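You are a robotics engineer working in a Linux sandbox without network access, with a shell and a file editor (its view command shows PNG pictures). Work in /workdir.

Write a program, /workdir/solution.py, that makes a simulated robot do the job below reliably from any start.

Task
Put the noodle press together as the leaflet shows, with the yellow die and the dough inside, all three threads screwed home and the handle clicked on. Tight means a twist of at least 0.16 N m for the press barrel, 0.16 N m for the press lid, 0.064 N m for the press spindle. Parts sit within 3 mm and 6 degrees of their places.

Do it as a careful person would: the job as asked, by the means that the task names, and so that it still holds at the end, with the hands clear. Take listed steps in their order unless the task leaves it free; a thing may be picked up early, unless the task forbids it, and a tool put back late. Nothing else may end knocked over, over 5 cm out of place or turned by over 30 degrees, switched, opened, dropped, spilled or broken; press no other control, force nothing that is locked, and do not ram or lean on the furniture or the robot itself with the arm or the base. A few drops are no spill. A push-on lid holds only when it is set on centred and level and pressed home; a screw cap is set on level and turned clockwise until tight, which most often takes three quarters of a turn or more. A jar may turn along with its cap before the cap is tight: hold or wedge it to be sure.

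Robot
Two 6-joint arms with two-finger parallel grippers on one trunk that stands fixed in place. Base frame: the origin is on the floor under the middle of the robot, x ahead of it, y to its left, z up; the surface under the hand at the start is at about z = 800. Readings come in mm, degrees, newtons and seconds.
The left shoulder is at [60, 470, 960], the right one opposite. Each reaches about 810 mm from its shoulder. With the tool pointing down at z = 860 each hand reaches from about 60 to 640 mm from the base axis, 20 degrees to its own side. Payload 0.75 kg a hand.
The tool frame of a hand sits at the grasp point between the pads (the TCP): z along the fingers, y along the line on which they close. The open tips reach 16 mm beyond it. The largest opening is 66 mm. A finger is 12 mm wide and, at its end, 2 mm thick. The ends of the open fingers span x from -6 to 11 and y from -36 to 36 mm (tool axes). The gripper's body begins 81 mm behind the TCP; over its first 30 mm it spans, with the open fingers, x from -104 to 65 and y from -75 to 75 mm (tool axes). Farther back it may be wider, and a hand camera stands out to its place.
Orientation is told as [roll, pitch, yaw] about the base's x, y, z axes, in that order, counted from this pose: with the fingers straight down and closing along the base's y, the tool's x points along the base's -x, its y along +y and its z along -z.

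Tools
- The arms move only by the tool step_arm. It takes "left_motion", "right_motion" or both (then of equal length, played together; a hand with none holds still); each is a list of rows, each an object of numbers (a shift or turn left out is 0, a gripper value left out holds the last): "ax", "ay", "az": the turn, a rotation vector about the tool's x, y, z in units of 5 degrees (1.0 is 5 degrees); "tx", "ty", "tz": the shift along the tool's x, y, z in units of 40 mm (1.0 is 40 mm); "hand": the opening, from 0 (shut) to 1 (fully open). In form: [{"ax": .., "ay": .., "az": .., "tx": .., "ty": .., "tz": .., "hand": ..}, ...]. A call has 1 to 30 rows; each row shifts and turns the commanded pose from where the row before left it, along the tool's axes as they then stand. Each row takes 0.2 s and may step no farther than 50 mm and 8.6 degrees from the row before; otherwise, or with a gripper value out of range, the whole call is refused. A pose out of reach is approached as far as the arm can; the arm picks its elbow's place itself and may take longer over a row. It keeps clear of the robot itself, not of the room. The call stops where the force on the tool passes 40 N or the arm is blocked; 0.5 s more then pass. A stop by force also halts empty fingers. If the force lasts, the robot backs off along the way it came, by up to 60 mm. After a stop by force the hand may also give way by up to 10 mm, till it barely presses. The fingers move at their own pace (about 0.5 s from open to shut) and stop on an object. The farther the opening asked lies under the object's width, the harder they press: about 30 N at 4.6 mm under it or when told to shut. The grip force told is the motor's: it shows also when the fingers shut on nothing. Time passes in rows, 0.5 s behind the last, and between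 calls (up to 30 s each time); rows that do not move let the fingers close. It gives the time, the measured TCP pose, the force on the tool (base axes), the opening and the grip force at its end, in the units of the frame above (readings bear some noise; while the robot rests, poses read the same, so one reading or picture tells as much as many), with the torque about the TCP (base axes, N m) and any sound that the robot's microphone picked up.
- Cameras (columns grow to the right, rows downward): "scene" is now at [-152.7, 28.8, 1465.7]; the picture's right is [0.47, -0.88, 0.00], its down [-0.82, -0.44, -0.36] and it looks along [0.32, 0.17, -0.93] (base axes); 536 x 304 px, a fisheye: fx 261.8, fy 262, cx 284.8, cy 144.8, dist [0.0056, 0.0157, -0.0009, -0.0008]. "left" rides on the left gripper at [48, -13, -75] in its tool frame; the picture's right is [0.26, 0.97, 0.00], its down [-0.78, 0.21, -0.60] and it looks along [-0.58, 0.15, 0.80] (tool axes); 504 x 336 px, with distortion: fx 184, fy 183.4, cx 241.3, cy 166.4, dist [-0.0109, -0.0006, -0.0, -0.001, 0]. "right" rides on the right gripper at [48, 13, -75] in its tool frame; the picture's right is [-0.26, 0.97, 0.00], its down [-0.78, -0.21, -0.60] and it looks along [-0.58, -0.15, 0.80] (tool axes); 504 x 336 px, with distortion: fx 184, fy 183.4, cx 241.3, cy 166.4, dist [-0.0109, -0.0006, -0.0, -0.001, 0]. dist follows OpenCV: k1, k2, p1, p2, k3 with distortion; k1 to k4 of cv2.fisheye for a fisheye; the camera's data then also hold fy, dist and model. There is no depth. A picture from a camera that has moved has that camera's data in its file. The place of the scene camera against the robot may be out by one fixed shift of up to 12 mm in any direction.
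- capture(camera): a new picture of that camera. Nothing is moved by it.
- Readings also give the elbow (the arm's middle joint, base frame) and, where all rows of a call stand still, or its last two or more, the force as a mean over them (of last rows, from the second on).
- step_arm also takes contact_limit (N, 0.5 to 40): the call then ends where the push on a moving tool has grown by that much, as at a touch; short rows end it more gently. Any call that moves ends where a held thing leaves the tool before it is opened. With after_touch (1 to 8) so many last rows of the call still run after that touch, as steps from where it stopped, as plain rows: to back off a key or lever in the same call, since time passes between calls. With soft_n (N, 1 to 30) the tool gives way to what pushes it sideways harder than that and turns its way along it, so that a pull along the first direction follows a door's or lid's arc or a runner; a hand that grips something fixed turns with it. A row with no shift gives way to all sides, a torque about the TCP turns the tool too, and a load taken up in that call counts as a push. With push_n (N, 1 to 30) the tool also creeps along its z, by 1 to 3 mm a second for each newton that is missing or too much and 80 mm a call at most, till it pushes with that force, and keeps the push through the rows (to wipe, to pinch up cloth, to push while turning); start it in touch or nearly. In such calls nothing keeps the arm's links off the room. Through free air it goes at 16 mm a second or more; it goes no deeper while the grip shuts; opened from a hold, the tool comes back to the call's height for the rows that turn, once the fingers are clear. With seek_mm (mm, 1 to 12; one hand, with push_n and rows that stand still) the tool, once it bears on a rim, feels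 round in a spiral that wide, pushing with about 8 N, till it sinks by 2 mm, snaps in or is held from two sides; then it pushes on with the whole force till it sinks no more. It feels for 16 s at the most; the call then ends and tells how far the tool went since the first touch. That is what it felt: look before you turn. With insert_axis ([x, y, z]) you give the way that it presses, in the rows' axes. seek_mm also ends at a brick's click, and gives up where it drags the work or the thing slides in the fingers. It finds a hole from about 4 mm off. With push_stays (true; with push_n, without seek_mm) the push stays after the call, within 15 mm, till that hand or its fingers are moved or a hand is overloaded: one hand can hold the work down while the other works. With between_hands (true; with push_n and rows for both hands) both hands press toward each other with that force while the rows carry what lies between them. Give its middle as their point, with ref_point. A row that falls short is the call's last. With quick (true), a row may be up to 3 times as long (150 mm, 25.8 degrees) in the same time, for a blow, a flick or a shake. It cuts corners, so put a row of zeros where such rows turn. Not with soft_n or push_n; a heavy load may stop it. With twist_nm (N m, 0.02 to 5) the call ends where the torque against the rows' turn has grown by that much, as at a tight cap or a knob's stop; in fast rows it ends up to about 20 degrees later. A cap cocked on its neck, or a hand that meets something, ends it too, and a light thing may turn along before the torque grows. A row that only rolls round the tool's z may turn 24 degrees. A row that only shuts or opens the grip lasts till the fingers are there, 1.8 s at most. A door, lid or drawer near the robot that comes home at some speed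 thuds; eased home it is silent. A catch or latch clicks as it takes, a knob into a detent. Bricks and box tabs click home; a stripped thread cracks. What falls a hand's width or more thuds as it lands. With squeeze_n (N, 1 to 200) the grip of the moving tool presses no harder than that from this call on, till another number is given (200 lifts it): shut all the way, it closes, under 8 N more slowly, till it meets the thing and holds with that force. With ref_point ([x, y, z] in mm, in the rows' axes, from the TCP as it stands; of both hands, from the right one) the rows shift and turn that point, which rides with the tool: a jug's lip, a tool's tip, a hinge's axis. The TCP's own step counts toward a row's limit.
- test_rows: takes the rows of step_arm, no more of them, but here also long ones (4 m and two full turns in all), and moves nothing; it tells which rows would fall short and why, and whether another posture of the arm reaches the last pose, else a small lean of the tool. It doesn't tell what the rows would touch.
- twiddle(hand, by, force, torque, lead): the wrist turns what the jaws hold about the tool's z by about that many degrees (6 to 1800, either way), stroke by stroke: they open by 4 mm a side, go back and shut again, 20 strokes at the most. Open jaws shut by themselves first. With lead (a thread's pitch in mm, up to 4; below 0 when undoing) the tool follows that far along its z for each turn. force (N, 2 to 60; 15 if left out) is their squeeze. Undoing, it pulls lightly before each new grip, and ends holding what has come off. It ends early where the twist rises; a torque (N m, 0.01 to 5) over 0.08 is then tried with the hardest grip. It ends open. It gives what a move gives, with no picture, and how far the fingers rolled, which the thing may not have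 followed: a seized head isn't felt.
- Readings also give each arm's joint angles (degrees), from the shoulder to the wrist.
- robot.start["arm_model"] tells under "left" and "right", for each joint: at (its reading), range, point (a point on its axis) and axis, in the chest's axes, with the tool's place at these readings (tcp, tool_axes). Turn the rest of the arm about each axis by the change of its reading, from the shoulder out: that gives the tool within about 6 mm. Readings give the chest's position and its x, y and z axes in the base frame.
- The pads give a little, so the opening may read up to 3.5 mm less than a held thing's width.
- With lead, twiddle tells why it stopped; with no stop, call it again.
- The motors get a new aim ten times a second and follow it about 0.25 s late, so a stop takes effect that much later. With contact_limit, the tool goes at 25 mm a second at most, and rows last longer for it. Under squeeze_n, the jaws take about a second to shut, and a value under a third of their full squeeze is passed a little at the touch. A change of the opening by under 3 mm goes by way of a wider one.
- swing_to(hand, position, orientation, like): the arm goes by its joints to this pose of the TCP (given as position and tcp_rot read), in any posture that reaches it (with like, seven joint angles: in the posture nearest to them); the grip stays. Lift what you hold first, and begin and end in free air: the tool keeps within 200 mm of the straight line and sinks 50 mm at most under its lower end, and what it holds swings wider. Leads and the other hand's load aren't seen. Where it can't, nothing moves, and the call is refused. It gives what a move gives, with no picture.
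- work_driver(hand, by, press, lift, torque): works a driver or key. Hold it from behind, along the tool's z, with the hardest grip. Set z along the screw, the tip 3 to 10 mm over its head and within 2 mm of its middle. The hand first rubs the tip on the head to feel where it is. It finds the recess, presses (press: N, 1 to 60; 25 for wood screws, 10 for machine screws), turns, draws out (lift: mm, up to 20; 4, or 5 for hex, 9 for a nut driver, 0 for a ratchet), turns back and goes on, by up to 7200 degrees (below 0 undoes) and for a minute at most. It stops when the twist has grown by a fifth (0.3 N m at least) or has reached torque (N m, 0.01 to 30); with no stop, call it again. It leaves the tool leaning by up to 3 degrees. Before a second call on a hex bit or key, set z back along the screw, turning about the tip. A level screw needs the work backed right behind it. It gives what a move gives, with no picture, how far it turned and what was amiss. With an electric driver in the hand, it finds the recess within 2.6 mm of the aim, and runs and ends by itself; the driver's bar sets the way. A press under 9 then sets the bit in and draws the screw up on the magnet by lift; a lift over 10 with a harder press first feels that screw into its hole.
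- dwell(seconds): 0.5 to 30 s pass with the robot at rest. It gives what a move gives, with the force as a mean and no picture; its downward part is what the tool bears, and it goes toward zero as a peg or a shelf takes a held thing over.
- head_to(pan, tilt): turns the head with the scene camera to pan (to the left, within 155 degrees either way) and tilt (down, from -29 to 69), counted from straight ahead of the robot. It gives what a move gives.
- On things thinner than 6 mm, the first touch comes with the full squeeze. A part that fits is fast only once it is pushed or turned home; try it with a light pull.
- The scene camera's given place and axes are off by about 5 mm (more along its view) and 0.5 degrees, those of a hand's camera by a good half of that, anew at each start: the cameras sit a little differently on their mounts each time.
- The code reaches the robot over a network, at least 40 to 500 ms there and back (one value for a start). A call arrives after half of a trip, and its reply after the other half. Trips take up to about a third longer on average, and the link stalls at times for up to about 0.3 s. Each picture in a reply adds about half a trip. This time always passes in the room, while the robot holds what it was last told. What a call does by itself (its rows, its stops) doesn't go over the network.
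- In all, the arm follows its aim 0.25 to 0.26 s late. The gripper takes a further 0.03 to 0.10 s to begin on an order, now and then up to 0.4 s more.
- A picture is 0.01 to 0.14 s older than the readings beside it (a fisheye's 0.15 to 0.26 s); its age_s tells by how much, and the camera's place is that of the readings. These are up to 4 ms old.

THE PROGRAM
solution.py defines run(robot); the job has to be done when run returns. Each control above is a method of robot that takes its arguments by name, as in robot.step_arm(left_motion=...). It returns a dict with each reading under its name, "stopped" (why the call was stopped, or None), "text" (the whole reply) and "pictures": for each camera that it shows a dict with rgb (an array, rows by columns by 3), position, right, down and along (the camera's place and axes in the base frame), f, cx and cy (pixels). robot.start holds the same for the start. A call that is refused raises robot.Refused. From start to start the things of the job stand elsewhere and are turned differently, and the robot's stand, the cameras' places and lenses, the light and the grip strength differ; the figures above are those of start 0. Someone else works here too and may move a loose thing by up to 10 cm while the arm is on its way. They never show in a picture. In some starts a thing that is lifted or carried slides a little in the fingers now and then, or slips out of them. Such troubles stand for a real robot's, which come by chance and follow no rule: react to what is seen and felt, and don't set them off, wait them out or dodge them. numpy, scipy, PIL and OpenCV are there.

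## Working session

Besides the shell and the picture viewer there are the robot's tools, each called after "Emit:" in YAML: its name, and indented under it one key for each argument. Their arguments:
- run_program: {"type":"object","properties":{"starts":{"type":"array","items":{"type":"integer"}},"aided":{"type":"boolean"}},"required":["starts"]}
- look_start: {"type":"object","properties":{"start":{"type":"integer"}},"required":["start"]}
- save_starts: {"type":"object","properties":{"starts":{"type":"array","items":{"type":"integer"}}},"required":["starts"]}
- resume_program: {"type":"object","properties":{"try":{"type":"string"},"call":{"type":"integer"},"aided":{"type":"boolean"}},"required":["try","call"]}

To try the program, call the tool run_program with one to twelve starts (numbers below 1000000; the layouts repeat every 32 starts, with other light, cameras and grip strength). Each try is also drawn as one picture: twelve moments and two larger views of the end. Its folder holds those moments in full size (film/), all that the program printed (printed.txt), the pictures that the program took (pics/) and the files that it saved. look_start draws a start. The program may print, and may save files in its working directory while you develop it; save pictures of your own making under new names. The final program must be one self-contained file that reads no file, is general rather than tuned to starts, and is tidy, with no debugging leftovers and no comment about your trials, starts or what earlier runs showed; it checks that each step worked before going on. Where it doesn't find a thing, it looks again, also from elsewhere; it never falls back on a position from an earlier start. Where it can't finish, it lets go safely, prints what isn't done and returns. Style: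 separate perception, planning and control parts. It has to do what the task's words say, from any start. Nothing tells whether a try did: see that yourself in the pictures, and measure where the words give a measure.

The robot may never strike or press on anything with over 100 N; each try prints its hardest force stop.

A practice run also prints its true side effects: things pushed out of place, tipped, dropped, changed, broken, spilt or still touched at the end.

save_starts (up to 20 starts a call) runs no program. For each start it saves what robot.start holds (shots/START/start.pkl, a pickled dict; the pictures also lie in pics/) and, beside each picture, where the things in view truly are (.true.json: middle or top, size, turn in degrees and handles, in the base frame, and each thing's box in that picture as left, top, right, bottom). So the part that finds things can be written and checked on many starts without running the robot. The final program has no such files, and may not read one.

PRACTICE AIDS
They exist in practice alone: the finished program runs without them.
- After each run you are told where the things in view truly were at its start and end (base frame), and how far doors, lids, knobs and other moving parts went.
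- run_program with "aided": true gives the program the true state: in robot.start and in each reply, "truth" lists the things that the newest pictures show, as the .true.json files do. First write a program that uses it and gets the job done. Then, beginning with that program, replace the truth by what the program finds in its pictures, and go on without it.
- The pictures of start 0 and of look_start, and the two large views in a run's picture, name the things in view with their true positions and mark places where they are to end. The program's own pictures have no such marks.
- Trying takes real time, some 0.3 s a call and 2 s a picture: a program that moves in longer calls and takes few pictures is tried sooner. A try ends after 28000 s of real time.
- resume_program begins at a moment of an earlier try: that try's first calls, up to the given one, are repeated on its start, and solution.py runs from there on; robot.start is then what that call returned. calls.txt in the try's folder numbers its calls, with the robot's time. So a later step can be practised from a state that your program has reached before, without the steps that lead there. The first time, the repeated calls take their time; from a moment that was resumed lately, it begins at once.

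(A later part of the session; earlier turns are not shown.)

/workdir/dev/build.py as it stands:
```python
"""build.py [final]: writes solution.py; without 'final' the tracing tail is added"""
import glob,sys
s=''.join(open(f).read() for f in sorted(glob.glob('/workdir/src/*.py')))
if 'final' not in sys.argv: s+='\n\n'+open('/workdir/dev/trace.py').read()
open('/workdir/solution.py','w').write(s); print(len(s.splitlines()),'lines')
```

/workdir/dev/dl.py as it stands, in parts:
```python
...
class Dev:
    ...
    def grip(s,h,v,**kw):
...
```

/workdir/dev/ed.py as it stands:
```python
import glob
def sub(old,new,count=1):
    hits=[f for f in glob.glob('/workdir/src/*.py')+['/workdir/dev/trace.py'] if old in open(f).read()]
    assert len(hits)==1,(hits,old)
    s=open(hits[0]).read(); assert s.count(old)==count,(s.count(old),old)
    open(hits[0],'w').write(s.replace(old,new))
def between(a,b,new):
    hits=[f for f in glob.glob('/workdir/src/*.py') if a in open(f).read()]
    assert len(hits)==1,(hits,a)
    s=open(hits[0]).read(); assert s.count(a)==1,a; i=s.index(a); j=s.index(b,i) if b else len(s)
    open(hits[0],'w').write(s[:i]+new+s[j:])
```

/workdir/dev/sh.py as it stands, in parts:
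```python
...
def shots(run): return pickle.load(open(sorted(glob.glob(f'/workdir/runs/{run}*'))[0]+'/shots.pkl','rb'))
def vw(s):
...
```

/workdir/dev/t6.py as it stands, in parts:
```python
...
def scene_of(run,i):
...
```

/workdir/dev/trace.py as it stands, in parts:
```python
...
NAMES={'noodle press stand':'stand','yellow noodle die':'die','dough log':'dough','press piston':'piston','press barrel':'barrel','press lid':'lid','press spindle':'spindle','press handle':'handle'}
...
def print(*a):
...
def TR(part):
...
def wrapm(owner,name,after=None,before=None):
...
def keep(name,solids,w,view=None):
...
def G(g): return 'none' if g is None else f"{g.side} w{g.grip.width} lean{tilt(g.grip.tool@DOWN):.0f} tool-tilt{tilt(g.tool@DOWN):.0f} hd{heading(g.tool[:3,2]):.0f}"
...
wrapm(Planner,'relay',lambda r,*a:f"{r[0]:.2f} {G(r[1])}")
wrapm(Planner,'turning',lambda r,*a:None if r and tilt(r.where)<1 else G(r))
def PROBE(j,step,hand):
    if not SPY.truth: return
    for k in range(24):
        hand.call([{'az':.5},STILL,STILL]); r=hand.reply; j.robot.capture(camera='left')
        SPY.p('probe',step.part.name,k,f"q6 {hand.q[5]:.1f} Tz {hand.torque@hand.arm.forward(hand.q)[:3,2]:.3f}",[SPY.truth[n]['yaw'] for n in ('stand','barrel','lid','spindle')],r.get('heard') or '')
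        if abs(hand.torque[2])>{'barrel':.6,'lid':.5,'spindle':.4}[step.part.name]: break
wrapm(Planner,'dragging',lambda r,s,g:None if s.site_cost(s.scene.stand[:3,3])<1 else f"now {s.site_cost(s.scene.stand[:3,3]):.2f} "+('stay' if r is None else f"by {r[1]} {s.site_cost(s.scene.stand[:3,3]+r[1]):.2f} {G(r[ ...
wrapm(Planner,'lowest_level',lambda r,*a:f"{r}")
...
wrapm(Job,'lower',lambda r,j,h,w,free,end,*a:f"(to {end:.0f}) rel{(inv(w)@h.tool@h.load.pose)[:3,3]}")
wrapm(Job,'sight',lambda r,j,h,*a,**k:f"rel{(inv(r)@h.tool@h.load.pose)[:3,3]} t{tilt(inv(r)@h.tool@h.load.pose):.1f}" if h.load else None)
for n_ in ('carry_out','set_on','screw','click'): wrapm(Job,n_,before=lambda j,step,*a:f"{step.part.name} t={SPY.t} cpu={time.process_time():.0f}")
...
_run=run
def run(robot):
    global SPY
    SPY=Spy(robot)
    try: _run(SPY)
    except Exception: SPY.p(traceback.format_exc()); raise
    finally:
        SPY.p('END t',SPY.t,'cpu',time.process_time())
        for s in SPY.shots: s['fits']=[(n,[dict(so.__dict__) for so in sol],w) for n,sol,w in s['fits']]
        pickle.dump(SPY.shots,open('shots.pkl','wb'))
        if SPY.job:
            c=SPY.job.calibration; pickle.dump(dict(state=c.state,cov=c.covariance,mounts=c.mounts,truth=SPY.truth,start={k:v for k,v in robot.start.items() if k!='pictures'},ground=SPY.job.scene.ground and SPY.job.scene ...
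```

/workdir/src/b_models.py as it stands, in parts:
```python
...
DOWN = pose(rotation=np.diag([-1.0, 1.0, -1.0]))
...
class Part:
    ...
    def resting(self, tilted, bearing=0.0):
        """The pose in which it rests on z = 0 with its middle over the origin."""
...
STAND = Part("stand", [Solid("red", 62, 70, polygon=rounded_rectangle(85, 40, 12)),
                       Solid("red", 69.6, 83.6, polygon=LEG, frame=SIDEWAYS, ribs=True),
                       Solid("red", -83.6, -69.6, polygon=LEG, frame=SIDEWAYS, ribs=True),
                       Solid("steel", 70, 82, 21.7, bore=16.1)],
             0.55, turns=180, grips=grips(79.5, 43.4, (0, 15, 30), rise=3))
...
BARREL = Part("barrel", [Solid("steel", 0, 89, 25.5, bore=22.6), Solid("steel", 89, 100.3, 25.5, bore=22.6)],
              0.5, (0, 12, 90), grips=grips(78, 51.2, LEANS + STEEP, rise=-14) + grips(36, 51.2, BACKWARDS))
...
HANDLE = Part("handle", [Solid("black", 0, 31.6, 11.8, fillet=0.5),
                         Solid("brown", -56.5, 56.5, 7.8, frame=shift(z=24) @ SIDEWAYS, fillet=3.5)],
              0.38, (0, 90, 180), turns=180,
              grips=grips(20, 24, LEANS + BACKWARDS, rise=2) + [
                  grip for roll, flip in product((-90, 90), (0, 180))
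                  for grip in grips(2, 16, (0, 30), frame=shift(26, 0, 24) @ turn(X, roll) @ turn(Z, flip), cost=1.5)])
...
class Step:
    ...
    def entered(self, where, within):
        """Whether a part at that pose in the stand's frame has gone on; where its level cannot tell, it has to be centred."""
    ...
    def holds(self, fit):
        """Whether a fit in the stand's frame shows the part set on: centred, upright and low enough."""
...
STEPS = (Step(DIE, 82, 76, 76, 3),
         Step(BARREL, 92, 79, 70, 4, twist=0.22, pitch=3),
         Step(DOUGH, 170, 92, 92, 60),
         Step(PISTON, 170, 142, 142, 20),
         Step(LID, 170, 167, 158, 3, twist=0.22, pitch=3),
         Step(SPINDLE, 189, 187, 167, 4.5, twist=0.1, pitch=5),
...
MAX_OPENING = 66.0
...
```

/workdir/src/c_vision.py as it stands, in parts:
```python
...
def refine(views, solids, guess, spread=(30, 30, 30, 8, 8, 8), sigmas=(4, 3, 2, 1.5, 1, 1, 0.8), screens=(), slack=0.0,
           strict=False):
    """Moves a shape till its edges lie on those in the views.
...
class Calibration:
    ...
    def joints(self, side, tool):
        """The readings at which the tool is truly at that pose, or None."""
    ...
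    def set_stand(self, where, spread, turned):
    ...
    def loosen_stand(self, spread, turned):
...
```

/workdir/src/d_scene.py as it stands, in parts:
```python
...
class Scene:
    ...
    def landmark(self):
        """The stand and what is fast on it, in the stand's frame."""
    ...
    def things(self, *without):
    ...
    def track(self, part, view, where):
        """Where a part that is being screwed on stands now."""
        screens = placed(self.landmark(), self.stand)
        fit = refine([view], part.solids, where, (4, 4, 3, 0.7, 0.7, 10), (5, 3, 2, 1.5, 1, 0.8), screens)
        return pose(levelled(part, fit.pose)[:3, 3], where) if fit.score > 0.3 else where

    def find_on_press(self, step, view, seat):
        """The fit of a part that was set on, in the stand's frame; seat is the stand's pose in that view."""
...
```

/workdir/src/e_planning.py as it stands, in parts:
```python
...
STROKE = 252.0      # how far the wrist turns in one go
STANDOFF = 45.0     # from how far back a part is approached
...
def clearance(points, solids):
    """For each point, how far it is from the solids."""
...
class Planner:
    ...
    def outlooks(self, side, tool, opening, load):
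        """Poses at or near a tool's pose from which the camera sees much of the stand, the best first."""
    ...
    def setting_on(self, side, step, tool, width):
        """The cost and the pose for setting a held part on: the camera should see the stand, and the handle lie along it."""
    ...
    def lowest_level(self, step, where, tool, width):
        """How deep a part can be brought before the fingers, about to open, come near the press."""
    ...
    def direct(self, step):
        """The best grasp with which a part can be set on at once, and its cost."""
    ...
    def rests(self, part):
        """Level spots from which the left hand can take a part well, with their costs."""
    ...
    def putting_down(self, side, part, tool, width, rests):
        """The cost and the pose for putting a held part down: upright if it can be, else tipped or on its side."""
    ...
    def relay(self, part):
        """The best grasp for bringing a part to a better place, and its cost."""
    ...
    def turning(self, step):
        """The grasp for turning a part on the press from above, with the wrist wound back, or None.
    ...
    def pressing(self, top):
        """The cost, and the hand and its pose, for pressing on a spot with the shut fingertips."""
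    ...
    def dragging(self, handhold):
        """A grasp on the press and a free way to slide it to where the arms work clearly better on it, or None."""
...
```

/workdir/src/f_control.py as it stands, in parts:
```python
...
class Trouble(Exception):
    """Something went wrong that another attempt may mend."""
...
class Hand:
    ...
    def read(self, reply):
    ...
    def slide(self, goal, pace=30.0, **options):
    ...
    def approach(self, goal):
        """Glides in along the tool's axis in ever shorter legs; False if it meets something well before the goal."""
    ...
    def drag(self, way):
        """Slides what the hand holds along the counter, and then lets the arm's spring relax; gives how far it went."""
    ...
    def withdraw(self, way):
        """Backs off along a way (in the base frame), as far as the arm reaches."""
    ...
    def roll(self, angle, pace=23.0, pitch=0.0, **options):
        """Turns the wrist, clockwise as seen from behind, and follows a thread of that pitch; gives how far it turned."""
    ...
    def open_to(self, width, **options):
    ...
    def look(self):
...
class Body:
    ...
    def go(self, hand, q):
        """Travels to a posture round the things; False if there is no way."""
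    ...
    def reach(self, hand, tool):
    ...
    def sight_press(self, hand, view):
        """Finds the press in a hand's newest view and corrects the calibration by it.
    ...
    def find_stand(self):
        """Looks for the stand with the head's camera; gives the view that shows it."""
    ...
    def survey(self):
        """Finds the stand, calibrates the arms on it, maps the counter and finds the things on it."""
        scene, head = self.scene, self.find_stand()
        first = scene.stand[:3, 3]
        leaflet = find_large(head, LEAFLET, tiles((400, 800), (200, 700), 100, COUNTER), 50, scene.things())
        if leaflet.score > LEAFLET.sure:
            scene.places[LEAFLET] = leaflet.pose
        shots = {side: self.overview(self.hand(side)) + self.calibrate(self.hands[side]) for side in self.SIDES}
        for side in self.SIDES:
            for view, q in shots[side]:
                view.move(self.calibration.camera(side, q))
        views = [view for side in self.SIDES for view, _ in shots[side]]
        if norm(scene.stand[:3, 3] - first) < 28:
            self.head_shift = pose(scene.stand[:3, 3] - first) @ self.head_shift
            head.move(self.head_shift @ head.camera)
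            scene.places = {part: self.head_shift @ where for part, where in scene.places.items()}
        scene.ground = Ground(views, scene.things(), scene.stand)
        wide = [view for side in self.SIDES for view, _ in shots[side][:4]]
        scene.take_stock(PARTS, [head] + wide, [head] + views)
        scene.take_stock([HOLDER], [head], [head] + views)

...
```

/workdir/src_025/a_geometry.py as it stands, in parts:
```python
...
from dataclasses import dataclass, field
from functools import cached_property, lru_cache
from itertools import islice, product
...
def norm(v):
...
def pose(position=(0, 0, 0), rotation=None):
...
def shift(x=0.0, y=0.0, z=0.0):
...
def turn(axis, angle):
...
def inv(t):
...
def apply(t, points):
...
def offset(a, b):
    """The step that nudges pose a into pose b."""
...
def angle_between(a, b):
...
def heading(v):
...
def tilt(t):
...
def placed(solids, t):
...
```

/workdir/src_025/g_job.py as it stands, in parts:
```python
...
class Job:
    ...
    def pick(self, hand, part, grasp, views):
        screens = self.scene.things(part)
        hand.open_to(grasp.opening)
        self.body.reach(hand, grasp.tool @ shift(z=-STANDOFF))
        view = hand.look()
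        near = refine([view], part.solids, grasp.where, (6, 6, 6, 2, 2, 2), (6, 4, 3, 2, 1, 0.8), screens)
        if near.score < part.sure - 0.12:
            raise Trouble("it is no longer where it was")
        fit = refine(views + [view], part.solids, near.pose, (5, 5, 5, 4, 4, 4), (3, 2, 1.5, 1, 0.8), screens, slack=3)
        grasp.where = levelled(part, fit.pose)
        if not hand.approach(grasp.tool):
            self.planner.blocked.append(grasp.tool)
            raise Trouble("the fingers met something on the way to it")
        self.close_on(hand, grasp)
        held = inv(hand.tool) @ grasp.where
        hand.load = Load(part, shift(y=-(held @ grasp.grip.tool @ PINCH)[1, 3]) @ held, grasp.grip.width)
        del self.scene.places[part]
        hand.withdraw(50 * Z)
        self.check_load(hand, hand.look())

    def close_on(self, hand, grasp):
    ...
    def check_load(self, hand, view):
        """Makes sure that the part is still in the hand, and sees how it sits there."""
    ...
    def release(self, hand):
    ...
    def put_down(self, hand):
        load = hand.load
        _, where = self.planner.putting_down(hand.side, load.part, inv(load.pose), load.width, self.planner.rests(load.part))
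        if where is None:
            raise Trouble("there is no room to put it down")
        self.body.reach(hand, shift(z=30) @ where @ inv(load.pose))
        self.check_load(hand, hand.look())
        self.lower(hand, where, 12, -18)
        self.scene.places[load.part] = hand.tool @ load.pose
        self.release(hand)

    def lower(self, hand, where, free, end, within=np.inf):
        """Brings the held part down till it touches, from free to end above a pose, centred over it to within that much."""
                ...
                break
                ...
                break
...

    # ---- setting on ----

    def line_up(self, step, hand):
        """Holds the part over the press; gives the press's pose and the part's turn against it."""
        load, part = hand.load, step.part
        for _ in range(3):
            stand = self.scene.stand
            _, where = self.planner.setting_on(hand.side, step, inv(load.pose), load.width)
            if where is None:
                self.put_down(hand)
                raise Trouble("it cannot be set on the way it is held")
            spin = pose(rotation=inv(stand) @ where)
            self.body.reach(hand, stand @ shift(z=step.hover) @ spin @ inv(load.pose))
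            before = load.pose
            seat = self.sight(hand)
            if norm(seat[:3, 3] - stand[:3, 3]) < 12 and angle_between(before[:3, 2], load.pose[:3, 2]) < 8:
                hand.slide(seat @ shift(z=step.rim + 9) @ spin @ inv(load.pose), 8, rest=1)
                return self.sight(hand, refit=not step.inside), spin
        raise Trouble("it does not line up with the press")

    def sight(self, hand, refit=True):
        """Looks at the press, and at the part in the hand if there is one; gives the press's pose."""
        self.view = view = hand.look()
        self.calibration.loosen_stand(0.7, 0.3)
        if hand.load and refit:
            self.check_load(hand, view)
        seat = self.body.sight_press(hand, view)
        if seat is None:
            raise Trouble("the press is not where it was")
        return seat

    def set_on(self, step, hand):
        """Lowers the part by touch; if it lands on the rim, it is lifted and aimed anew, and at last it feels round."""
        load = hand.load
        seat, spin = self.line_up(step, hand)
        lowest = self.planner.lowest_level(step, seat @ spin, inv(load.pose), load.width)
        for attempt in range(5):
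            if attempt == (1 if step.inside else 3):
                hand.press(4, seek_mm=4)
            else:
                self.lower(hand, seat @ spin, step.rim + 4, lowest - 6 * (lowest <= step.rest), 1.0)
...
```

```bash
cd /workdir; cat > /tmp/e2.py <<'E'
import sys; sys.path.insert(0,'/workdir/dev')
from ed import *
sub("self.head_shift = pose(scene.stand[:3, 3] - first) @ self.head_shift","self.head_shift = pose(scene.stand[:3, 3] - first)")
sub("@ held, grasp.grip.width)","@ held, grasp.grip.width, grasp.where)")
sub('''        if where is None:
            raise Trouble("there is no room to put it down")
''','''        where = load.origin if where is None else where
''')
between("    # ---- setting on ----","def run(robot):",'''    # ---- setting on ----

    def sight(self, hand, refit=True):
        """Looks at the press, and at the part in the hand if there is one; gives the press's fit."""
        view = hand.look()
        self.calibration.loosen_stand(0.7, 0.3)
        if hand.load and refit:
            self.check_load(hand, view)
        return self.body.sight_press(hand, view)

    def come_to(self, hand, tool_at):
        """Brings the hand to tool_at(the press's pose), by way of a good look at the press; gives that pose."""
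        tool = tool_at(self.scene.stand)
        for outlook in islice(self.planner.outlooks(hand.side, tool, hand.opening, hand.load), 3):
            if self.body.go(hand, hand.reach.joints(outlook)) and (press := self.sight(hand)).score:
                if not np.allclose(outlook, tool):
                    self.body.reach(hand, tool_at(press.pose))
                    press = self.sight(hand)
                return press.pose
        self.body.find_stand()
        raise Trouble("the press is not where it was")

    def line_up(self, step, hand):
        """Holds the part over the press; gives the press's pose and the part's turn against it."""
        load = hand.load
        for _ in range(3):
            stand, held = self.scene.stand, load.pose
            _, where = self.planner.setting_on(hand.side, step, inv(held), load.width)
            if where is None:
                self.put_down(hand)
                raise Trouble("it cannot be set on the way it is held")
            spin = pose(rotation=inv(stand) @ where)
            seat = self.come_to(hand, lambda press: press @ shift(z=step.hover) @ spin @ inv(load.pose))
            if norm(seat[:3, 3] - stand[:3, 3]) < 12 and angle_between(held[:3, 2], load.pose[:3, 2]) < 8:
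                hand.slide(seat @ shift(z=step.rim + 9) @ spin @ inv(load.pose), 8, rest=1)
                return self.sight(hand, refit=not step.inside).pose, spin
        raise Trouble("it does not line up with the press")

    def set_on(self, step, hand):
        """Lowers the part by touch; if it lands on the rim, it is lifted and aimed anew, and at last it feels round."""
        load = hand.load
        seat, spin = self.line_up(step, hand)
        lowest = self.planner.lowest_level(step, seat @ spin, inv(load.pose), load.width)
        for attempt in range(5):
            if attempt == (1 if step.inside else 3):
                hand.press(4, seek_mm=4)
            else:
                self.lower(hand, seat @ spin, step.rim + 4, lowest - 6 * (lowest <= step.rest), 1.0)
            seat = self.sight(hand, refit=not step.inside).pose
            if step.entered(inv(seat) @ hand.tool @ load.pose, 1.3 + 0.3 * attempt):
                break
        else:
            raise Trouble("it does not go on")
        self.scene.fitted[step.part] = shift(z=step.rest) @ spin
        self.release(hand)
        self.check_seat(step, hand)

    def measure(self, step, hand):
        """The fit of a part on the press, in the stand's frame; if it looks amiss, it is looked at from elsewhere."""
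        target, views = apply(self.scene.stand, (step.rim + step.part.height / 3) * Z), []
        for distance in (0, 170, 220):
            view = self.body.view(hand, target, distance, 15 if step.inside else 50, views[1:]) if distance else hand.look()
            if view is not None:
                views.append(view)
                self.calibration.loosen_stand(0.7, 0.5)
                fit = self.scene.find_on_press(step, view, self.body.sight_press(hand, view).pose)
                if step.holds(fit):
                    break
        return fit

    def check_seat(self, step, hand):
        """Makes sure that a part sits centred and upright on the press; gives its level."""
        fit = self.measure(step, hand)
        if not step.holds(fit):
            self.scene.places[step.part] = self.scene.stand @ fit.pose
            del self.scene.fitted[step.part]
            raise Trouble("it does not sit right on the press")
        self.scene.fitted[step.part] = shift(z=fit.pose[2, 3]) @ turn(Z, heading(fit.pose[:3, 0]))
        return fit.pose[2, 3]

    # ---- fastening ----

    def screw(self, step):
        """Turns a part stroke by stroke till it binds and then stands a slow twist; it has to be home by then."""
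        part, hand = step.part, self.body.hand("left")
        grasp = self.planner.turning(step)
        if grasp is None:
            raise Trouble("the hand does not get over it to turn it")
        self.reach_round(hand, grasp)
        stroke = partial(self.stroke, step, hand, grasp)
        tight = any(stroke(STROKE, 8.4, step.twist) and any(stroke(30, 1, share * step.twist) for share in (1.5, 1.5, 1))
                    for _ in range(10))
        hand.withdraw(STANDOFF * Z)
        self.calibration.loosen_stand(2, 2)
        if not tight:
            self.check_seat(step, hand)
            raise Trouble("it does not get tight")
        fit = self.measure(step, hand)
        if (fit.pose if step.holds(fit) else self.scene.fitted[part])[2, 3] > step.home + 2.5:
            raise Trouble("it binds before it is home")
        self.scene.fitted[part] = shift(z=step.home)
        self.scene.fast.append(part)

    def stroke(self, step, hand, grasp, angle, pace, twist):
        """Centres the hand on a part, turns it, lets go and winds the wrist back; True if it met that twist."""
        grasp.where = self.scene.track(step.part, hand.look(), grasp.where)
        for _ in range(3):
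            if norm(offset(grasp.tool, hand.tool)[:3] / [1, 1, 2]) > 1:
                hand.slide(grasp.tool, 4)
        self.close_on(hand, grasp)
        turned = hand.roll(angle, pace, step.pitch, twist_nm=twist)
        bound = "torque" in str(hand.reply["stopped"])
        hand.open_to(grasp.opening)
        hand.roll(-turned)
        level = self.scene.fitted[step.part][2, 3]
        sunk = min(step.pitch * turned / 360, level - step.home)
        self.scene.fitted[step.part], grasp.where = shift(z=level - sunk), shift(z=-sunk) @ grasp.where
        return bound

    def click(self, step):
        top = self.scene.stand @ shift(z=self.scene.fitted[HANDLE][2, 3] + HANDLE.height)
        _, (side, tool) = self.planner.pressing(top)
        hand, on_stand = self.body.hand(side), inv(self.scene.stand) @ tool
        hand.open_to(0)
        tool = self.come_to(hand, lambda press: shift(z=25) @ press @ on_stand) @ on_stand
        hand.slide(shift(z=8) @ tool, 8)
        hand.slide(shift(z=-4) @ tool, 4, contact_limit=4)
        for force in (10, 18, 28):
            hand.press(force, rows=8)
            if hand.snapped:
                break
        hand.withdraw(35 * Z)
        hand.open_to(MAX_OPENING)
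        if self.check_seat(step, hand) > step.home + 2:
            raise Trouble("it has not clicked on")

    def make_room(self, step):
        """Slides the press to where the arms can work on it, if they can hardly do so where it stands."""
        handhold = BARREL if BARREL in self.scene.fast else STAND
        plan = step.part not in (BARREL, HANDLE) and self.planner.dragging(handhold)
        if plan:
            grasp, way = plan
            hand = self.body.hand(grasp.side)
            self.reach_round(hand, grasp)
            self.close_on(hand, grasp)
            self.calibration.set_stand(pose(hand.drag(way)) @ self.scene.stand, 5, 4)
            hand.open_to(grasp.opening)
            hand.withdraw(-STANDOFF * hand.tool[:3, 2])
            self.sight(hand)

    def reach_round(self, hand, grasp):
        """Brings the open fingers round a part of the press."""
        hand.open_to(grasp.opening)
        back = next(back for back in (STANDOFF, 35, 28, 20, 8) if hand.reach.joints(grasp.tool @ shift(z=-back)) is not None)
        on_stand = inv(self.scene.stand) @ grasp.where
        grasp.where = self.come_to(hand, lambda press: press @ on_stand @ grasp.grip.tool @ shift(z=-back)) @ on_stand
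        if not hand.approach(grasp.tool):
            raise Trouble("the fingers met something on the way to it")


''')
sub("from functools import cached_property, lru_cache","from functools import cached_property, lru_cache, partial")
s=open('/workdir/dev/trace.py').read()
i=s.index('def PROBE'); j=s.index("wrapm(Planner,'dragging'")
s=s[:i]+s[j:]
s=s.replace("""wrapm(Job,'sight',lambda r,j,h,*a,**k:f"rel{(inv(r)@h.tool@h.load.pose)[:3,3]} t{tilt(inv(r)@h.tool@h.load.pose):.1f}" if h.load else None)""",
"""wrapm(Job,'sight',lambda r,j,h,*a,**k:('' if r.score else 'UNSEEN ')+f"rel{(inv(r.pose)@h.tool@h.load.pose)[:3,3]} t{tilt(inv(r.pose)@h.tool@h.load.pose):.1f}" if h.load else None if r.score else 'UNSEEN')
wrapm(Scene,'track',lambda r,s,part,v,w:(keep('track',part.solids,r,v),f"{part.name} d{(r-w)[:3,3]} {TR(part)}")[1])""")
s=s.replace("None if r and tilt(r.where)<1 else G(r)","None if r and tilt(r.tool@DOWN)<1 else G(r)")
open('/workdir/dev/trace.py','w').write(s)
E
python3 /tmp/e2.py; python3 dev/build.py
cat > dev/t7.py <<'E'
from t6 import *
ims=[]
for run in('025_start12','025_start9'):
  S=shots(run)
  for i,s in enumerate(S):
    if 'fitted' in s and any(n=='on' for n,_,_ in s['fits']) and not s['load']:
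        name=list(s['fitted'])[-1]
        if name not in('barrel','lid','spindle') or name in s['fast']: continue
        sc,pl,_=scene_of(run,i); part=PART[name]; v=vw(s)
        w=sc.stand@shift(z=s['fitted'][name][2,3])
        if norm(apply(w,Z*part.height)-s['tool'][:3,3])>30: continue
        out=[]
        for d in([0,0,0],[3,0,0],[0,-4,2],[-3,3,-3]):
            out.append(sc.track(part,v,pose(d)@w)[:3,3]-w[:3,3])
        out=np.array(out); t=[x for x in s['truth'] if NAMES.get(x['name'])==name][0]
        f=refine([v],part.solids,pose(out[0])@w,(4,4,3,.7,.7,10),(1,.8),placed(sc.landmark(),sc.stand))
        print(run[4:],i,name,out[0],'spread',np.ptp(out,axis=0).max().round(1),'s',round(f.score,2),'vs truth',w[:3,3]+out[0]-[*t['centre'][:2],t['foot_top_z'][0]])
E
cd dev; python3 t7.py
```

```text
2379 lines
start12 45 barrel [ 0.88  1.01 -0.64] spread 0.1 s 0.79 vs truth [-3.67  2.19 -0.28]
start12 46 barrel [ 0.53  0.87 -2.23] spread 0.0 s 0.77 vs truth [-3.53  2.41 -0.5 ]
start12 47 barrel [ 0.26  0.63 -2.13] spread 0.0 s 0.76 vs truth [-3.51  2.2  -0.58]
start12 48 barrel [ 0.06  0.44 -1.99] spread 0.0 s 0.82 vs truth [-3.59  2.02 -0.48]
start12 49 barrel [ 0.3  -0.47 -0.6 ] spread 0.0 s 0.83 vs truth [-3.47  1.88 -0.15]
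start12 103 lid [ 0.4  -1.17 -4.92] spread 0.1 s 0.83 vs truth [-4.13  1.2   0.17]
start12 104 lid [ 1.76 -0.48 -1.75] spread 0.0 s 0.82 vs truth [-3.71  1.94  0.24]
start12 105 lid [-1.1  -1.39 -1.63] spread 0.0 s 0.83 vs truth [-3.44  2.6   0.36]
start12 107 lid [0. 0. 0.] spread 10.6 s 0.09 vs truth [7.38 4.66 4.99]
start9 38 barrel [-0.22 -0.63 -1.12] spread 0.0 s 0.78 vs truth [ 3.47 -5.08 -0.17]
start9 39 barrel [-0.2  -0.79 -2.22] spread 0.0 s 0.78 vs truth [ 3.53 -5.1  -0.06]
start9 40 barrel [ 0.12 -0.93 -1.69] spread 0.0 s 0.76 vs truth [ 3.84 -5.04 -0.15]
start9 41 barrel [-0.24  0.54 -2.17] spread 0.0 s 0.84 vs truth [ 3.75 -4.89 -0.29]
start9 42 barrel [-0.42  0.44 -0.97] spread 0.0 s 0.83 vs truth [ 3.51 -5.01  0.  ]
start9 80 lid [-1.04 -1.62 -1.33] spread 0.0 s 0.8 vs truth [ 2.56 -5.15  0.28]
start9 81 lid [-0.71 -2.3  -3.45] spread 0.1 s 0.79 vs truth [ 2.48 -5.44  0.16]
start9 82 lid [-0.44 -2.51 -5.5 ] spread 0.1 s 0.79 vs truth [ 2.53 -5.38  0.11]
start9 83 lid [-0.86 -3.01 -7.65] spread 1.1 s 0.78 vs truth [ 3.08 -5.29 -0.04]
start9 84 lid [-2.29 -4.31 -8.12] spread 2.6 s 0.78 vs truth [ 3.3  -5.07  0.49]
start9 120 spindle [-0.65 -2.39 -4.43] spread 1.3 s 0.76 vs truth [ 2.66 -5.83 -0.1 ]
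start9 121 spindle [-0.54 -2.04 -2.65] spread 0.3 s 0.72 vs truth [ 2.6  -5.85  0.67]
start9 122 spindle [-0.27 -1.61 -2.77] spread 0.3 s 0.73 vs truth [ 2.59 -5.83  0.06]
start9 123 spindle [-0.6  -1.59 -3.47] spread 0.4 s 0.71 vs truth [ 3.22 -6.01  0.42]
start9 124 spindle [-0.52 -1.37 -3.  ] spread 0.2 s 0.72 vs truth [ 2.94 -6.09  0.33]
start9 125 spindle [-0.04 -0.96 -2.8 ] spread 0.3 s 0.69 vs truth [ 3.12 -5.82 -0.14]
```

```bash
cd /workdir; cat > /tmp/e3.py <<'E'
import sys; sys.path.insert(0,'/workdir/dev')
from ed import *
sub('''        """Where a part that is being screwed on stands now."""''','''        """Where a part that is being screwed on stands now, or None."""''')
sub("if fit.score > 0.3 else where","if fit.score > 0.3 else None")
sub('''        grasp.where = self.scene.track(step.part, hand.look(), grasp.where)
''','''        grasp.where = self.scene.track(step.part, hand.look(), grasp.where)
        if grasp.where is None:
            raise Trouble("it is not between the fingers")
''')
sub('''(keep('track',part.solids,r,v),f"{part.name} d{(r-w)[:3,3]} {TR(part)}")[1])''','''"LOST" if r is None else (keep('track',part.solids,r,v),f"{part.name} d{(r-w)[:3,3]} {TR(part)}")[1])''')
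E
python3 /tmp/e3.py; python3 dev/build.py
cat > dev/mc.py <<'E'
from t6 import *
import random
rng=np.random.default_rng(int(sys.argv[1])); N=int(sys.argv[2])
for k in range(N):
    run=rng.choice(['024_start13','024_start3','024_start17','024_start6','025_start9','025_start12'])
    S=shots(run); i=next(i for i,s in enumerate(S) if 'die' in s.get('fitted',{}))
    sc,pl,S=scene_of(run,i)
    step=STEPS[rng.integers(7)]; part=step.part
    before=STEPS[:STEPS.index(step)]
    sc.fitted={s.part:shift(z=s.home) for s in before}; sc.fast=[s.part for s in before if s.twist]
    for s in before+(step,): sc.places.pop(s.part,None)
    t=rng.choice([a for a in part.tilts]+[0])
    while True:
        p=np.array([rng.uniform(sc.ground.edge+20,620),rng.uniform(-380,590),800+10*rng.integers(2)])
        w=pose(p)@part.resting(t,rng.uniform(0,360))
        if min(norm(p[:2]-[60,470]),norm(p[:2]-[60,-470]))<700 and clearance(apply(w,part.skin),sc.things()).min()>12: break
    sc.places[part]=w; msg=[]; t0=time.process_time(); ok=False
    for leg in range(5):
        c,g=pl.direct(step); direct=True
        if c>3.5:
            c2,g2=pl.relay(part)
            if c2+2<c: c,g,direct=c2,g2,False
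        if g is None: msg.append('NONE'); break
        msg.append(f"{'D' if direct else 'R'}{c:.1f}{g.side[0]}{tilt(g.grip.tool@DOWN)*np.sign(g.grip.tool[0,2]+1e-9):.0f}")
        if direct: ok=True; break
        del sc.places[part]; _,w2=pl.putting_down(g.side,part,g.grip.tool,g.grip.width,pl.rests(part)); sc.places[part]=w2; msg.append(f"t{tilt(w2):.0f}")
    print('ok  ' if ok else 'FAIL',run[9:],part.name,f"t{t} hd{heading(w[:3,2]):.0f}",p.astype(int),f"r{min(norm(p[:2]-[60,470]),norm(p[:2]-[60,-470])):.0f}",*msg,f"{time.process_time()-t0:.0f}s",flush=True)
E
cd dev; (OMP_NUM_THREADS=1 nohup python3 mc.py 1 250 > mc1.txt 2>&1 &)
```

```text
2381 lines
```

Emit:
run_program:
  starts: [12,14,0,18]
  aided: true

```text
start 12: the program ran to its end; ended at 1000 s after 524 calls; force stops 0; side effects: none; picture: runs/026_start12/film.png
truly, at the start (base frame, mm): noodle press stand middle [463.0, 94.0, 841.0], turned 92.0 degrees; yellow noodle die middle [340.0, 63.0, 808.0], turned 94.0 degrees; dough log middle [494.0, 294.0, 835.0], turned -70.0 degrees; press piston middle [451.0, 452.0, 819.0], turned -83.0 degrees; press barrel middle [499.0, -358.0, 850.0], turned 160.0 degrees; press lid middle [389.0, -153.0, 825.0], turned 1.0 degrees; press spindle middle [487.0, -154.0, 856.0], turned -170.0 degrees; press handle middle [500.0, -40.0, 816.0], turned 173.0 degrees; blue noodle die middle [373.0, 243.0, 818.0], turned -85.0 degrees; white draining board middle [425.0, -175.0, 820.0], turned -90.0 degrees; white draining board middle [411.0, 322.0, 805.0], turned -85.0 degrees; green noodle die middle [360.0, 393.0, 818.0], turned -85.0 degrees; large folded baking paper sheet middle [632.0, 25.0, 800.0], its own corners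 [[553.0, -155.0, 800.0], [553.0, -155.0, 800.0], [552.0, 205.0, 800.0], [552.0, 205.0, 800.0]], 52% lying open
truly, at the end (base frame, mm): noodle press stand middle [371.0, 104.0, 841.0], turned 92.0 degrees; press barrel middle [371.0, 104.0, 920.0], turned 122.0 degrees; press lid middle [371.0, 104.0, 974.0], turned 55.0 degrees; press spindle middle [371.0, 104.0, 1013.0], turned -153.0 degrees; press handle middle [371.0, 104.0, 1061.0], turned 92.0 degrees; green noodle die middle [360.0, 393.0, 818.0], turned -85.0 degrees; white draining board middle [411.0, 322.0, 805.0], turned -85.0 degrees; blue noodle die middle [373.0, 243.0, 818.0], turned -85.0 degrees; noodle press leaflet middle [632.0, 486.0, 933.0], turned -90.0 degrees; dish cloth middle [199.0, 775.0, 811.0], its own corners [[146.0, 809.0, 801.0], [131.0, 741.0, 803.0], [226.0, 664.0, 803.0], [305.0, 872.0, 801.0]], 51% lying open
truly, parts that move: kettle switch turns from 0 (shut) to 14 (open) degrees: 0 at the start, 0 to 0 on the way, 0 at the end; kettle lid turns from 0 (shut) to 82 (open) degrees: -0 at the start, -0 to -0 on the way, -0 at the end; right wide cupboard door turns from 0 (shut) to 108 (open) degrees: 0 at the start, 0 to 0 on the way, 0 at the end; kitchen scale tare button slides from 0 (shut) to 2 (open) mm: -0 at the start, -0 to -0 on the way, -0 at the end; top drawer slides from 0 (shut) to 595 (open) mm: 0 at the start, 0 to 0 on the way, 0 at the end; carton flap turns from 0 (shut) to 170 (open) degrees: 0 at the start, 0 to 0 on the way, 0 at the end; second drawer slides from 0 (shut) to 595 (open) mm: 0 at the start, 0 to 0 on the way, 0 at the end; left wide cupboard door turns from 0 (shut) to 108 (open) degrees: 0 at the start, 0 to 0 on the way,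 0 at the end
[715] spindle: the fingers met something on the way to it
[748] spindle: the arm was stopped on its way
[1000] The press is put together.

start 14: the program ran to its end; ended at 967 s after 493 calls; force stops 0; side effects: none; picture: runs/026_start14/film.png
truly, at the start (base frame, mm): noodle press stand middle [486.0, 59.0, 841.0], turned -96.0 degrees; yellow noodle die middle [364.0, 283.0, 810.0], turned 178.0 degrees; dough log middle [518.0, 487.0, 825.0], turned -19.0 degrees; press piston middle [624.0, 157.0, 812.0], turned -129.0 degrees; press barrel middle [515.0, -351.0, 850.0], turned 129.0 degrees; press lid middle [396.0, -133.0, 824.0], turned 111.0 degrees; press spindle middle [496.0, -129.0, 856.0], turned 47.0 degrees; press handle middle [389.0, -336.0, 816.0], turned 71.0 degrees; blue noodle die middle [430.0, 240.0, 818.0], turned -90.0 degrees; white draining board middle [497.0, -170.0, 820.0], turned -91.0 degrees; white draining board middle [475.0, 315.0, 805.0], turned -90.0 degrees; green noodle die middle [430.0, 390.0, 818.0], turned -90.0 degrees
truly, at the end (base frame, mm): noodle press stand middle [418.0, 124.0, 841.0], turned -90.0 degrees; press barrel middle [418.0, 124.0, 920.0], turned 105.0 degrees; press lid middle [418.0, 124.0, 974.0], turned 36.0 degrees; press spindle middle [418.0, 124.0, 1013.0], turned -59.0 degrees; press handle middle [389.0, -336.0, 816.0], turned 71.0 degrees; green noodle die middle [431.0, 402.0, 818.0], turned -89.0 degrees; white draining board middle [478.0, 328.0, 805.0], turned -89.0 degrees; blue noodle die middle [434.0, 252.0, 818.0], turned -89.0 degrees; dish cloth middle [249.0, 775.0, 811.0], its own corners [[196.0, 809.0, 801.0], [181.0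, 741.0, 803.0], [276.0, 664.0, 803.0], [355.0, 872.0, 801.0]], 51% lying open
truly, parts that move: kettle switch turns from 0 (shut) to 14 (open) degrees: 0 at the start, 0 to 0 on the way, 0 at the end; kettle lid turns from 0 (shut) to 82 (open) degrees: -0 at the start, -0 to -0 on the way, -0 at the end; kitchen scale tare button slides from 0 (shut) to 2 (open) mm: -0 at the start, -0 to -0 on the way, -0 at the end; left wide cupboard door turns from 0 (shut) to 108 (open) degrees: 0 at the start, 0 to 0 on the way, 0 at the end; top drawer slides from 0 (shut) to 595 (open) mm: 0 at the start, 0 to 0 on the way, 0 at the end; carton flap turns from 0 (shut) to 170 (open) degrees: 0 at the start, 0 to 0 on the way, 0 at the end; second drawer slides from 0 (shut) to 595 (open) mm: 0 at the start, 0 to 0 on the way, 0 at the end; right wide cupboard door turns from 0 (shut) to 108 (open) degrees: 0 at the start, 0 to 0 on the way, 0 at the end
[416] dough: the arm was stopped on its way
[896] handle: there is no way to grasp it
[909] handle: there is no way to grasp it
[921] handle: there is no way to grasp it
[933] handle: there is no way to grasp it
[944] handle: there is no way to grasp it
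[957] handle: there is no way to grasp it
[966] Not done: handle

start 0: the program ran to its end; ended at 985 s after 469 calls; force stops 1, the hardest at 47 N; side effects: noodle spindle is still touched; picture: runs/026_start0/film.png
truly, at the start (base frame, mm): noodle press stand middle [346.0, 167.0, 841.0], turned -85.0 degrees; yellow noodle die middle [230.0, 424.0, 818.0], turned -53.0 degrees; dough log middle [345.0, 279.0, 821.0], turned 4.0 degrees; press piston middle [508.0, 213.0, 812.0], turned 88.0 degrees; press barrel middle [520.0, -5.0, 826.0], turned 91.0 degrees; press lid middle [230.0, 20.0, 824.0], turned -58.0 degrees; press spindle middle [232.0, 177.0, 846.0], turned -171.0 degrees; press handle middle [256.0, -151.0, 826.0], turned 32.0 degrees; noodle press leaflet middle [533.0, 526.0, 933.0], turned -92.0 degrees; blue noodle die middle [269.0, 348.0, 818.0], turned -88.0 degrees; white draining board middle [311.0, 424.0, 805.0], turned -88.0 degrees; green noodle die middle [263.0, 497.0, 818.0], turned -88.0 degrees; carton flap middle [702.0, -490.0, 824.0], turned to 0.0 degrees (shut 0.0, open 170.0); full tissue pack middle [661.0, -296.0, 836.0]; kettle lid middle [751.0, 385.0, 1015.0], turned to -0.0 degrees (shut 0.0, open 82.0); kettle switch middle [653.0, 333.0, 838.0], turned to 0.0 degrees (shut 0.0, open 14.0)
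truly, at the end (base frame, mm): noodle press stand middle [340.0, 168.0, 841.0], turned -88.0 degrees; press barrel middle [340.0, 168.0, 920.0], turned 119.0 degrees; press lid middle [340.0, 168.0, 974.0], turned 71.0 degrees; press spindle middle [192.0, 99.0, 827.0], turned -149.0 degrees; press handle middle [256.0, -151.0, 826.0], turned 32.0 degrees; green noodle die middle [263.0, 497.0, 818.0], turned -88.0 degrees; white draining board middle [311.0, 424.0, 805.0], turned -88.0 degrees; blue noodle die middle [267.0, 345.0, 818.0], turned -88.0 degrees; noodle press leaflet middle [533.0, 526.0, 933.0], turned -92.0 degrees
truly, parts that move: carton flap turns from 0 (shut) to 170 (open) degrees: 0 at the start, 0 to 0 on the way, 0 at the end; kettle lid turns from 0 (shut) to 82 (open) degrees: -0 at the start, -0 to -0 on the way, -0 at the end; kettle switch turns from 0 (shut) to 14 (open) degrees: 0 at the start, 0 to 0 on the way, 0 at the end; kitchen scale tare button slides from 0 (shut) to 2 (open) mm: -0 at the start, -0 to -0 on the way, -0 at the end
[788] spindle: it does not sit right on the press
[841] spindle: the spindle is not to be seen
[898] spindle: the fingers met something on the way to it
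[924] spindle: the fingers met something on the way to it
[948] spindle: the fingers met something on the way to it
[974] spindle: the fingers met something on the way to it
[985] Not done: spindle, handle

start 18: the program ran to its end; ended at 1335 s after 630 calls; force stops 0; side effects: none; picture: runs/026_start18/film.png
truly, at the start (base frame, mm): noodle press stand middle [335.0, 70.0, 841.0], turned -90.0 degrees; yellow noodle die middle [348.0, 337.0, 818.0], turned -100.0 degrees; dough log middle [350.0, 427.0, 835.0], turned -90.0 degrees; press piston middle [347.0, 236.0, 822.0], turned 67.0 degrees; press barrel middle [309.0, -366.0, 826.0], turned 177.0 degrees; press lid middle [343.0, -85.0, 825.0], turned 127.0 degrees; press spindle middle [227.0, -95.0, 856.0], turned -48.0 degrees; press handle middle [433.0, -216.0, 816.0], turned 104.0 degrees; white draining board middle [309.0, -181.0, 820.0], turned -92.0 degrees; blue noodle die middle [263.0, 271.0, 818.0], turned -90.0 degrees; white draining board middle [308.0, 346.0, 805.0], turned -90.0 degrees; large folded baking paper sheet middle [532.0, 25.0, 800.0], its own corners [[453.0, -155.0, 800.0], [453.0, -155.0, 800.0], [452.0, 205.0, 800.0], [452.0, 205.0, 800.0]], 52% lying open; green noodle die middle [263.0, 421.0, 818.0], turned -90.0 degrees; noodle press leaflet middle [519.0, 429.0, 933.0], turned -89.0 degrees; kettle switch middle [653.0, 232.0, 838.0], turned to 0.0 degrees (shut 0.0, open 14.0)
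truly, at the end (base frame, mm): noodle press stand middle [341.0, 71.0, 841.0], turned -98.0 degrees; press barrel middle [341.0, 71.0, 920.0], turned 75.0 degrees; press lid middle [341.0, 71.0, 974.0], turned 112.0 degrees; press spindle middle [341.0, 71.0, 1013.0], turned 33.0 degrees; press handle middle [341.0, 71.0, 1061.0], turned 82.0 degrees; green noodle die middle [263.0, 421.0, 818.0], turned -90.0 degrees; noodle press leaflet middle [519.0, 429.0, 933.0], turned -89.0 degrees; white draining board middle [308.0, 346.0, 805.0], turned -90.0 degrees; blue noodle die middle [263.0, 271.0, 818.0], turned -90.0 degrees; white draining board middle [309.0, -181.0, 820.0], turned -92.0 degrees
truly, parts that move: kettle switch turns from 0 (shut) to 14 (open) degrees: 0 at the start, 0 to 0 on the way, 0 at the end; kitchen scale tare button slides from 0 (shut) to 2 (open) mm: -0 at the start, -0 to -0 on the way, -0 at the end; kettle lid turns from 0 (shut) to 82 (open) degrees: -0 at the start, -0 to -0 on the way, -0 at the end; carton flap turns from 0 (shut) to 170 (open) degrees: 0 at the start, 0 to 0 on the way, 0 at the end
[508] lid: the fingers met something on the way to it
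[933] spindle: the fingers met something on the way to it
[1335] The press is put together.
```

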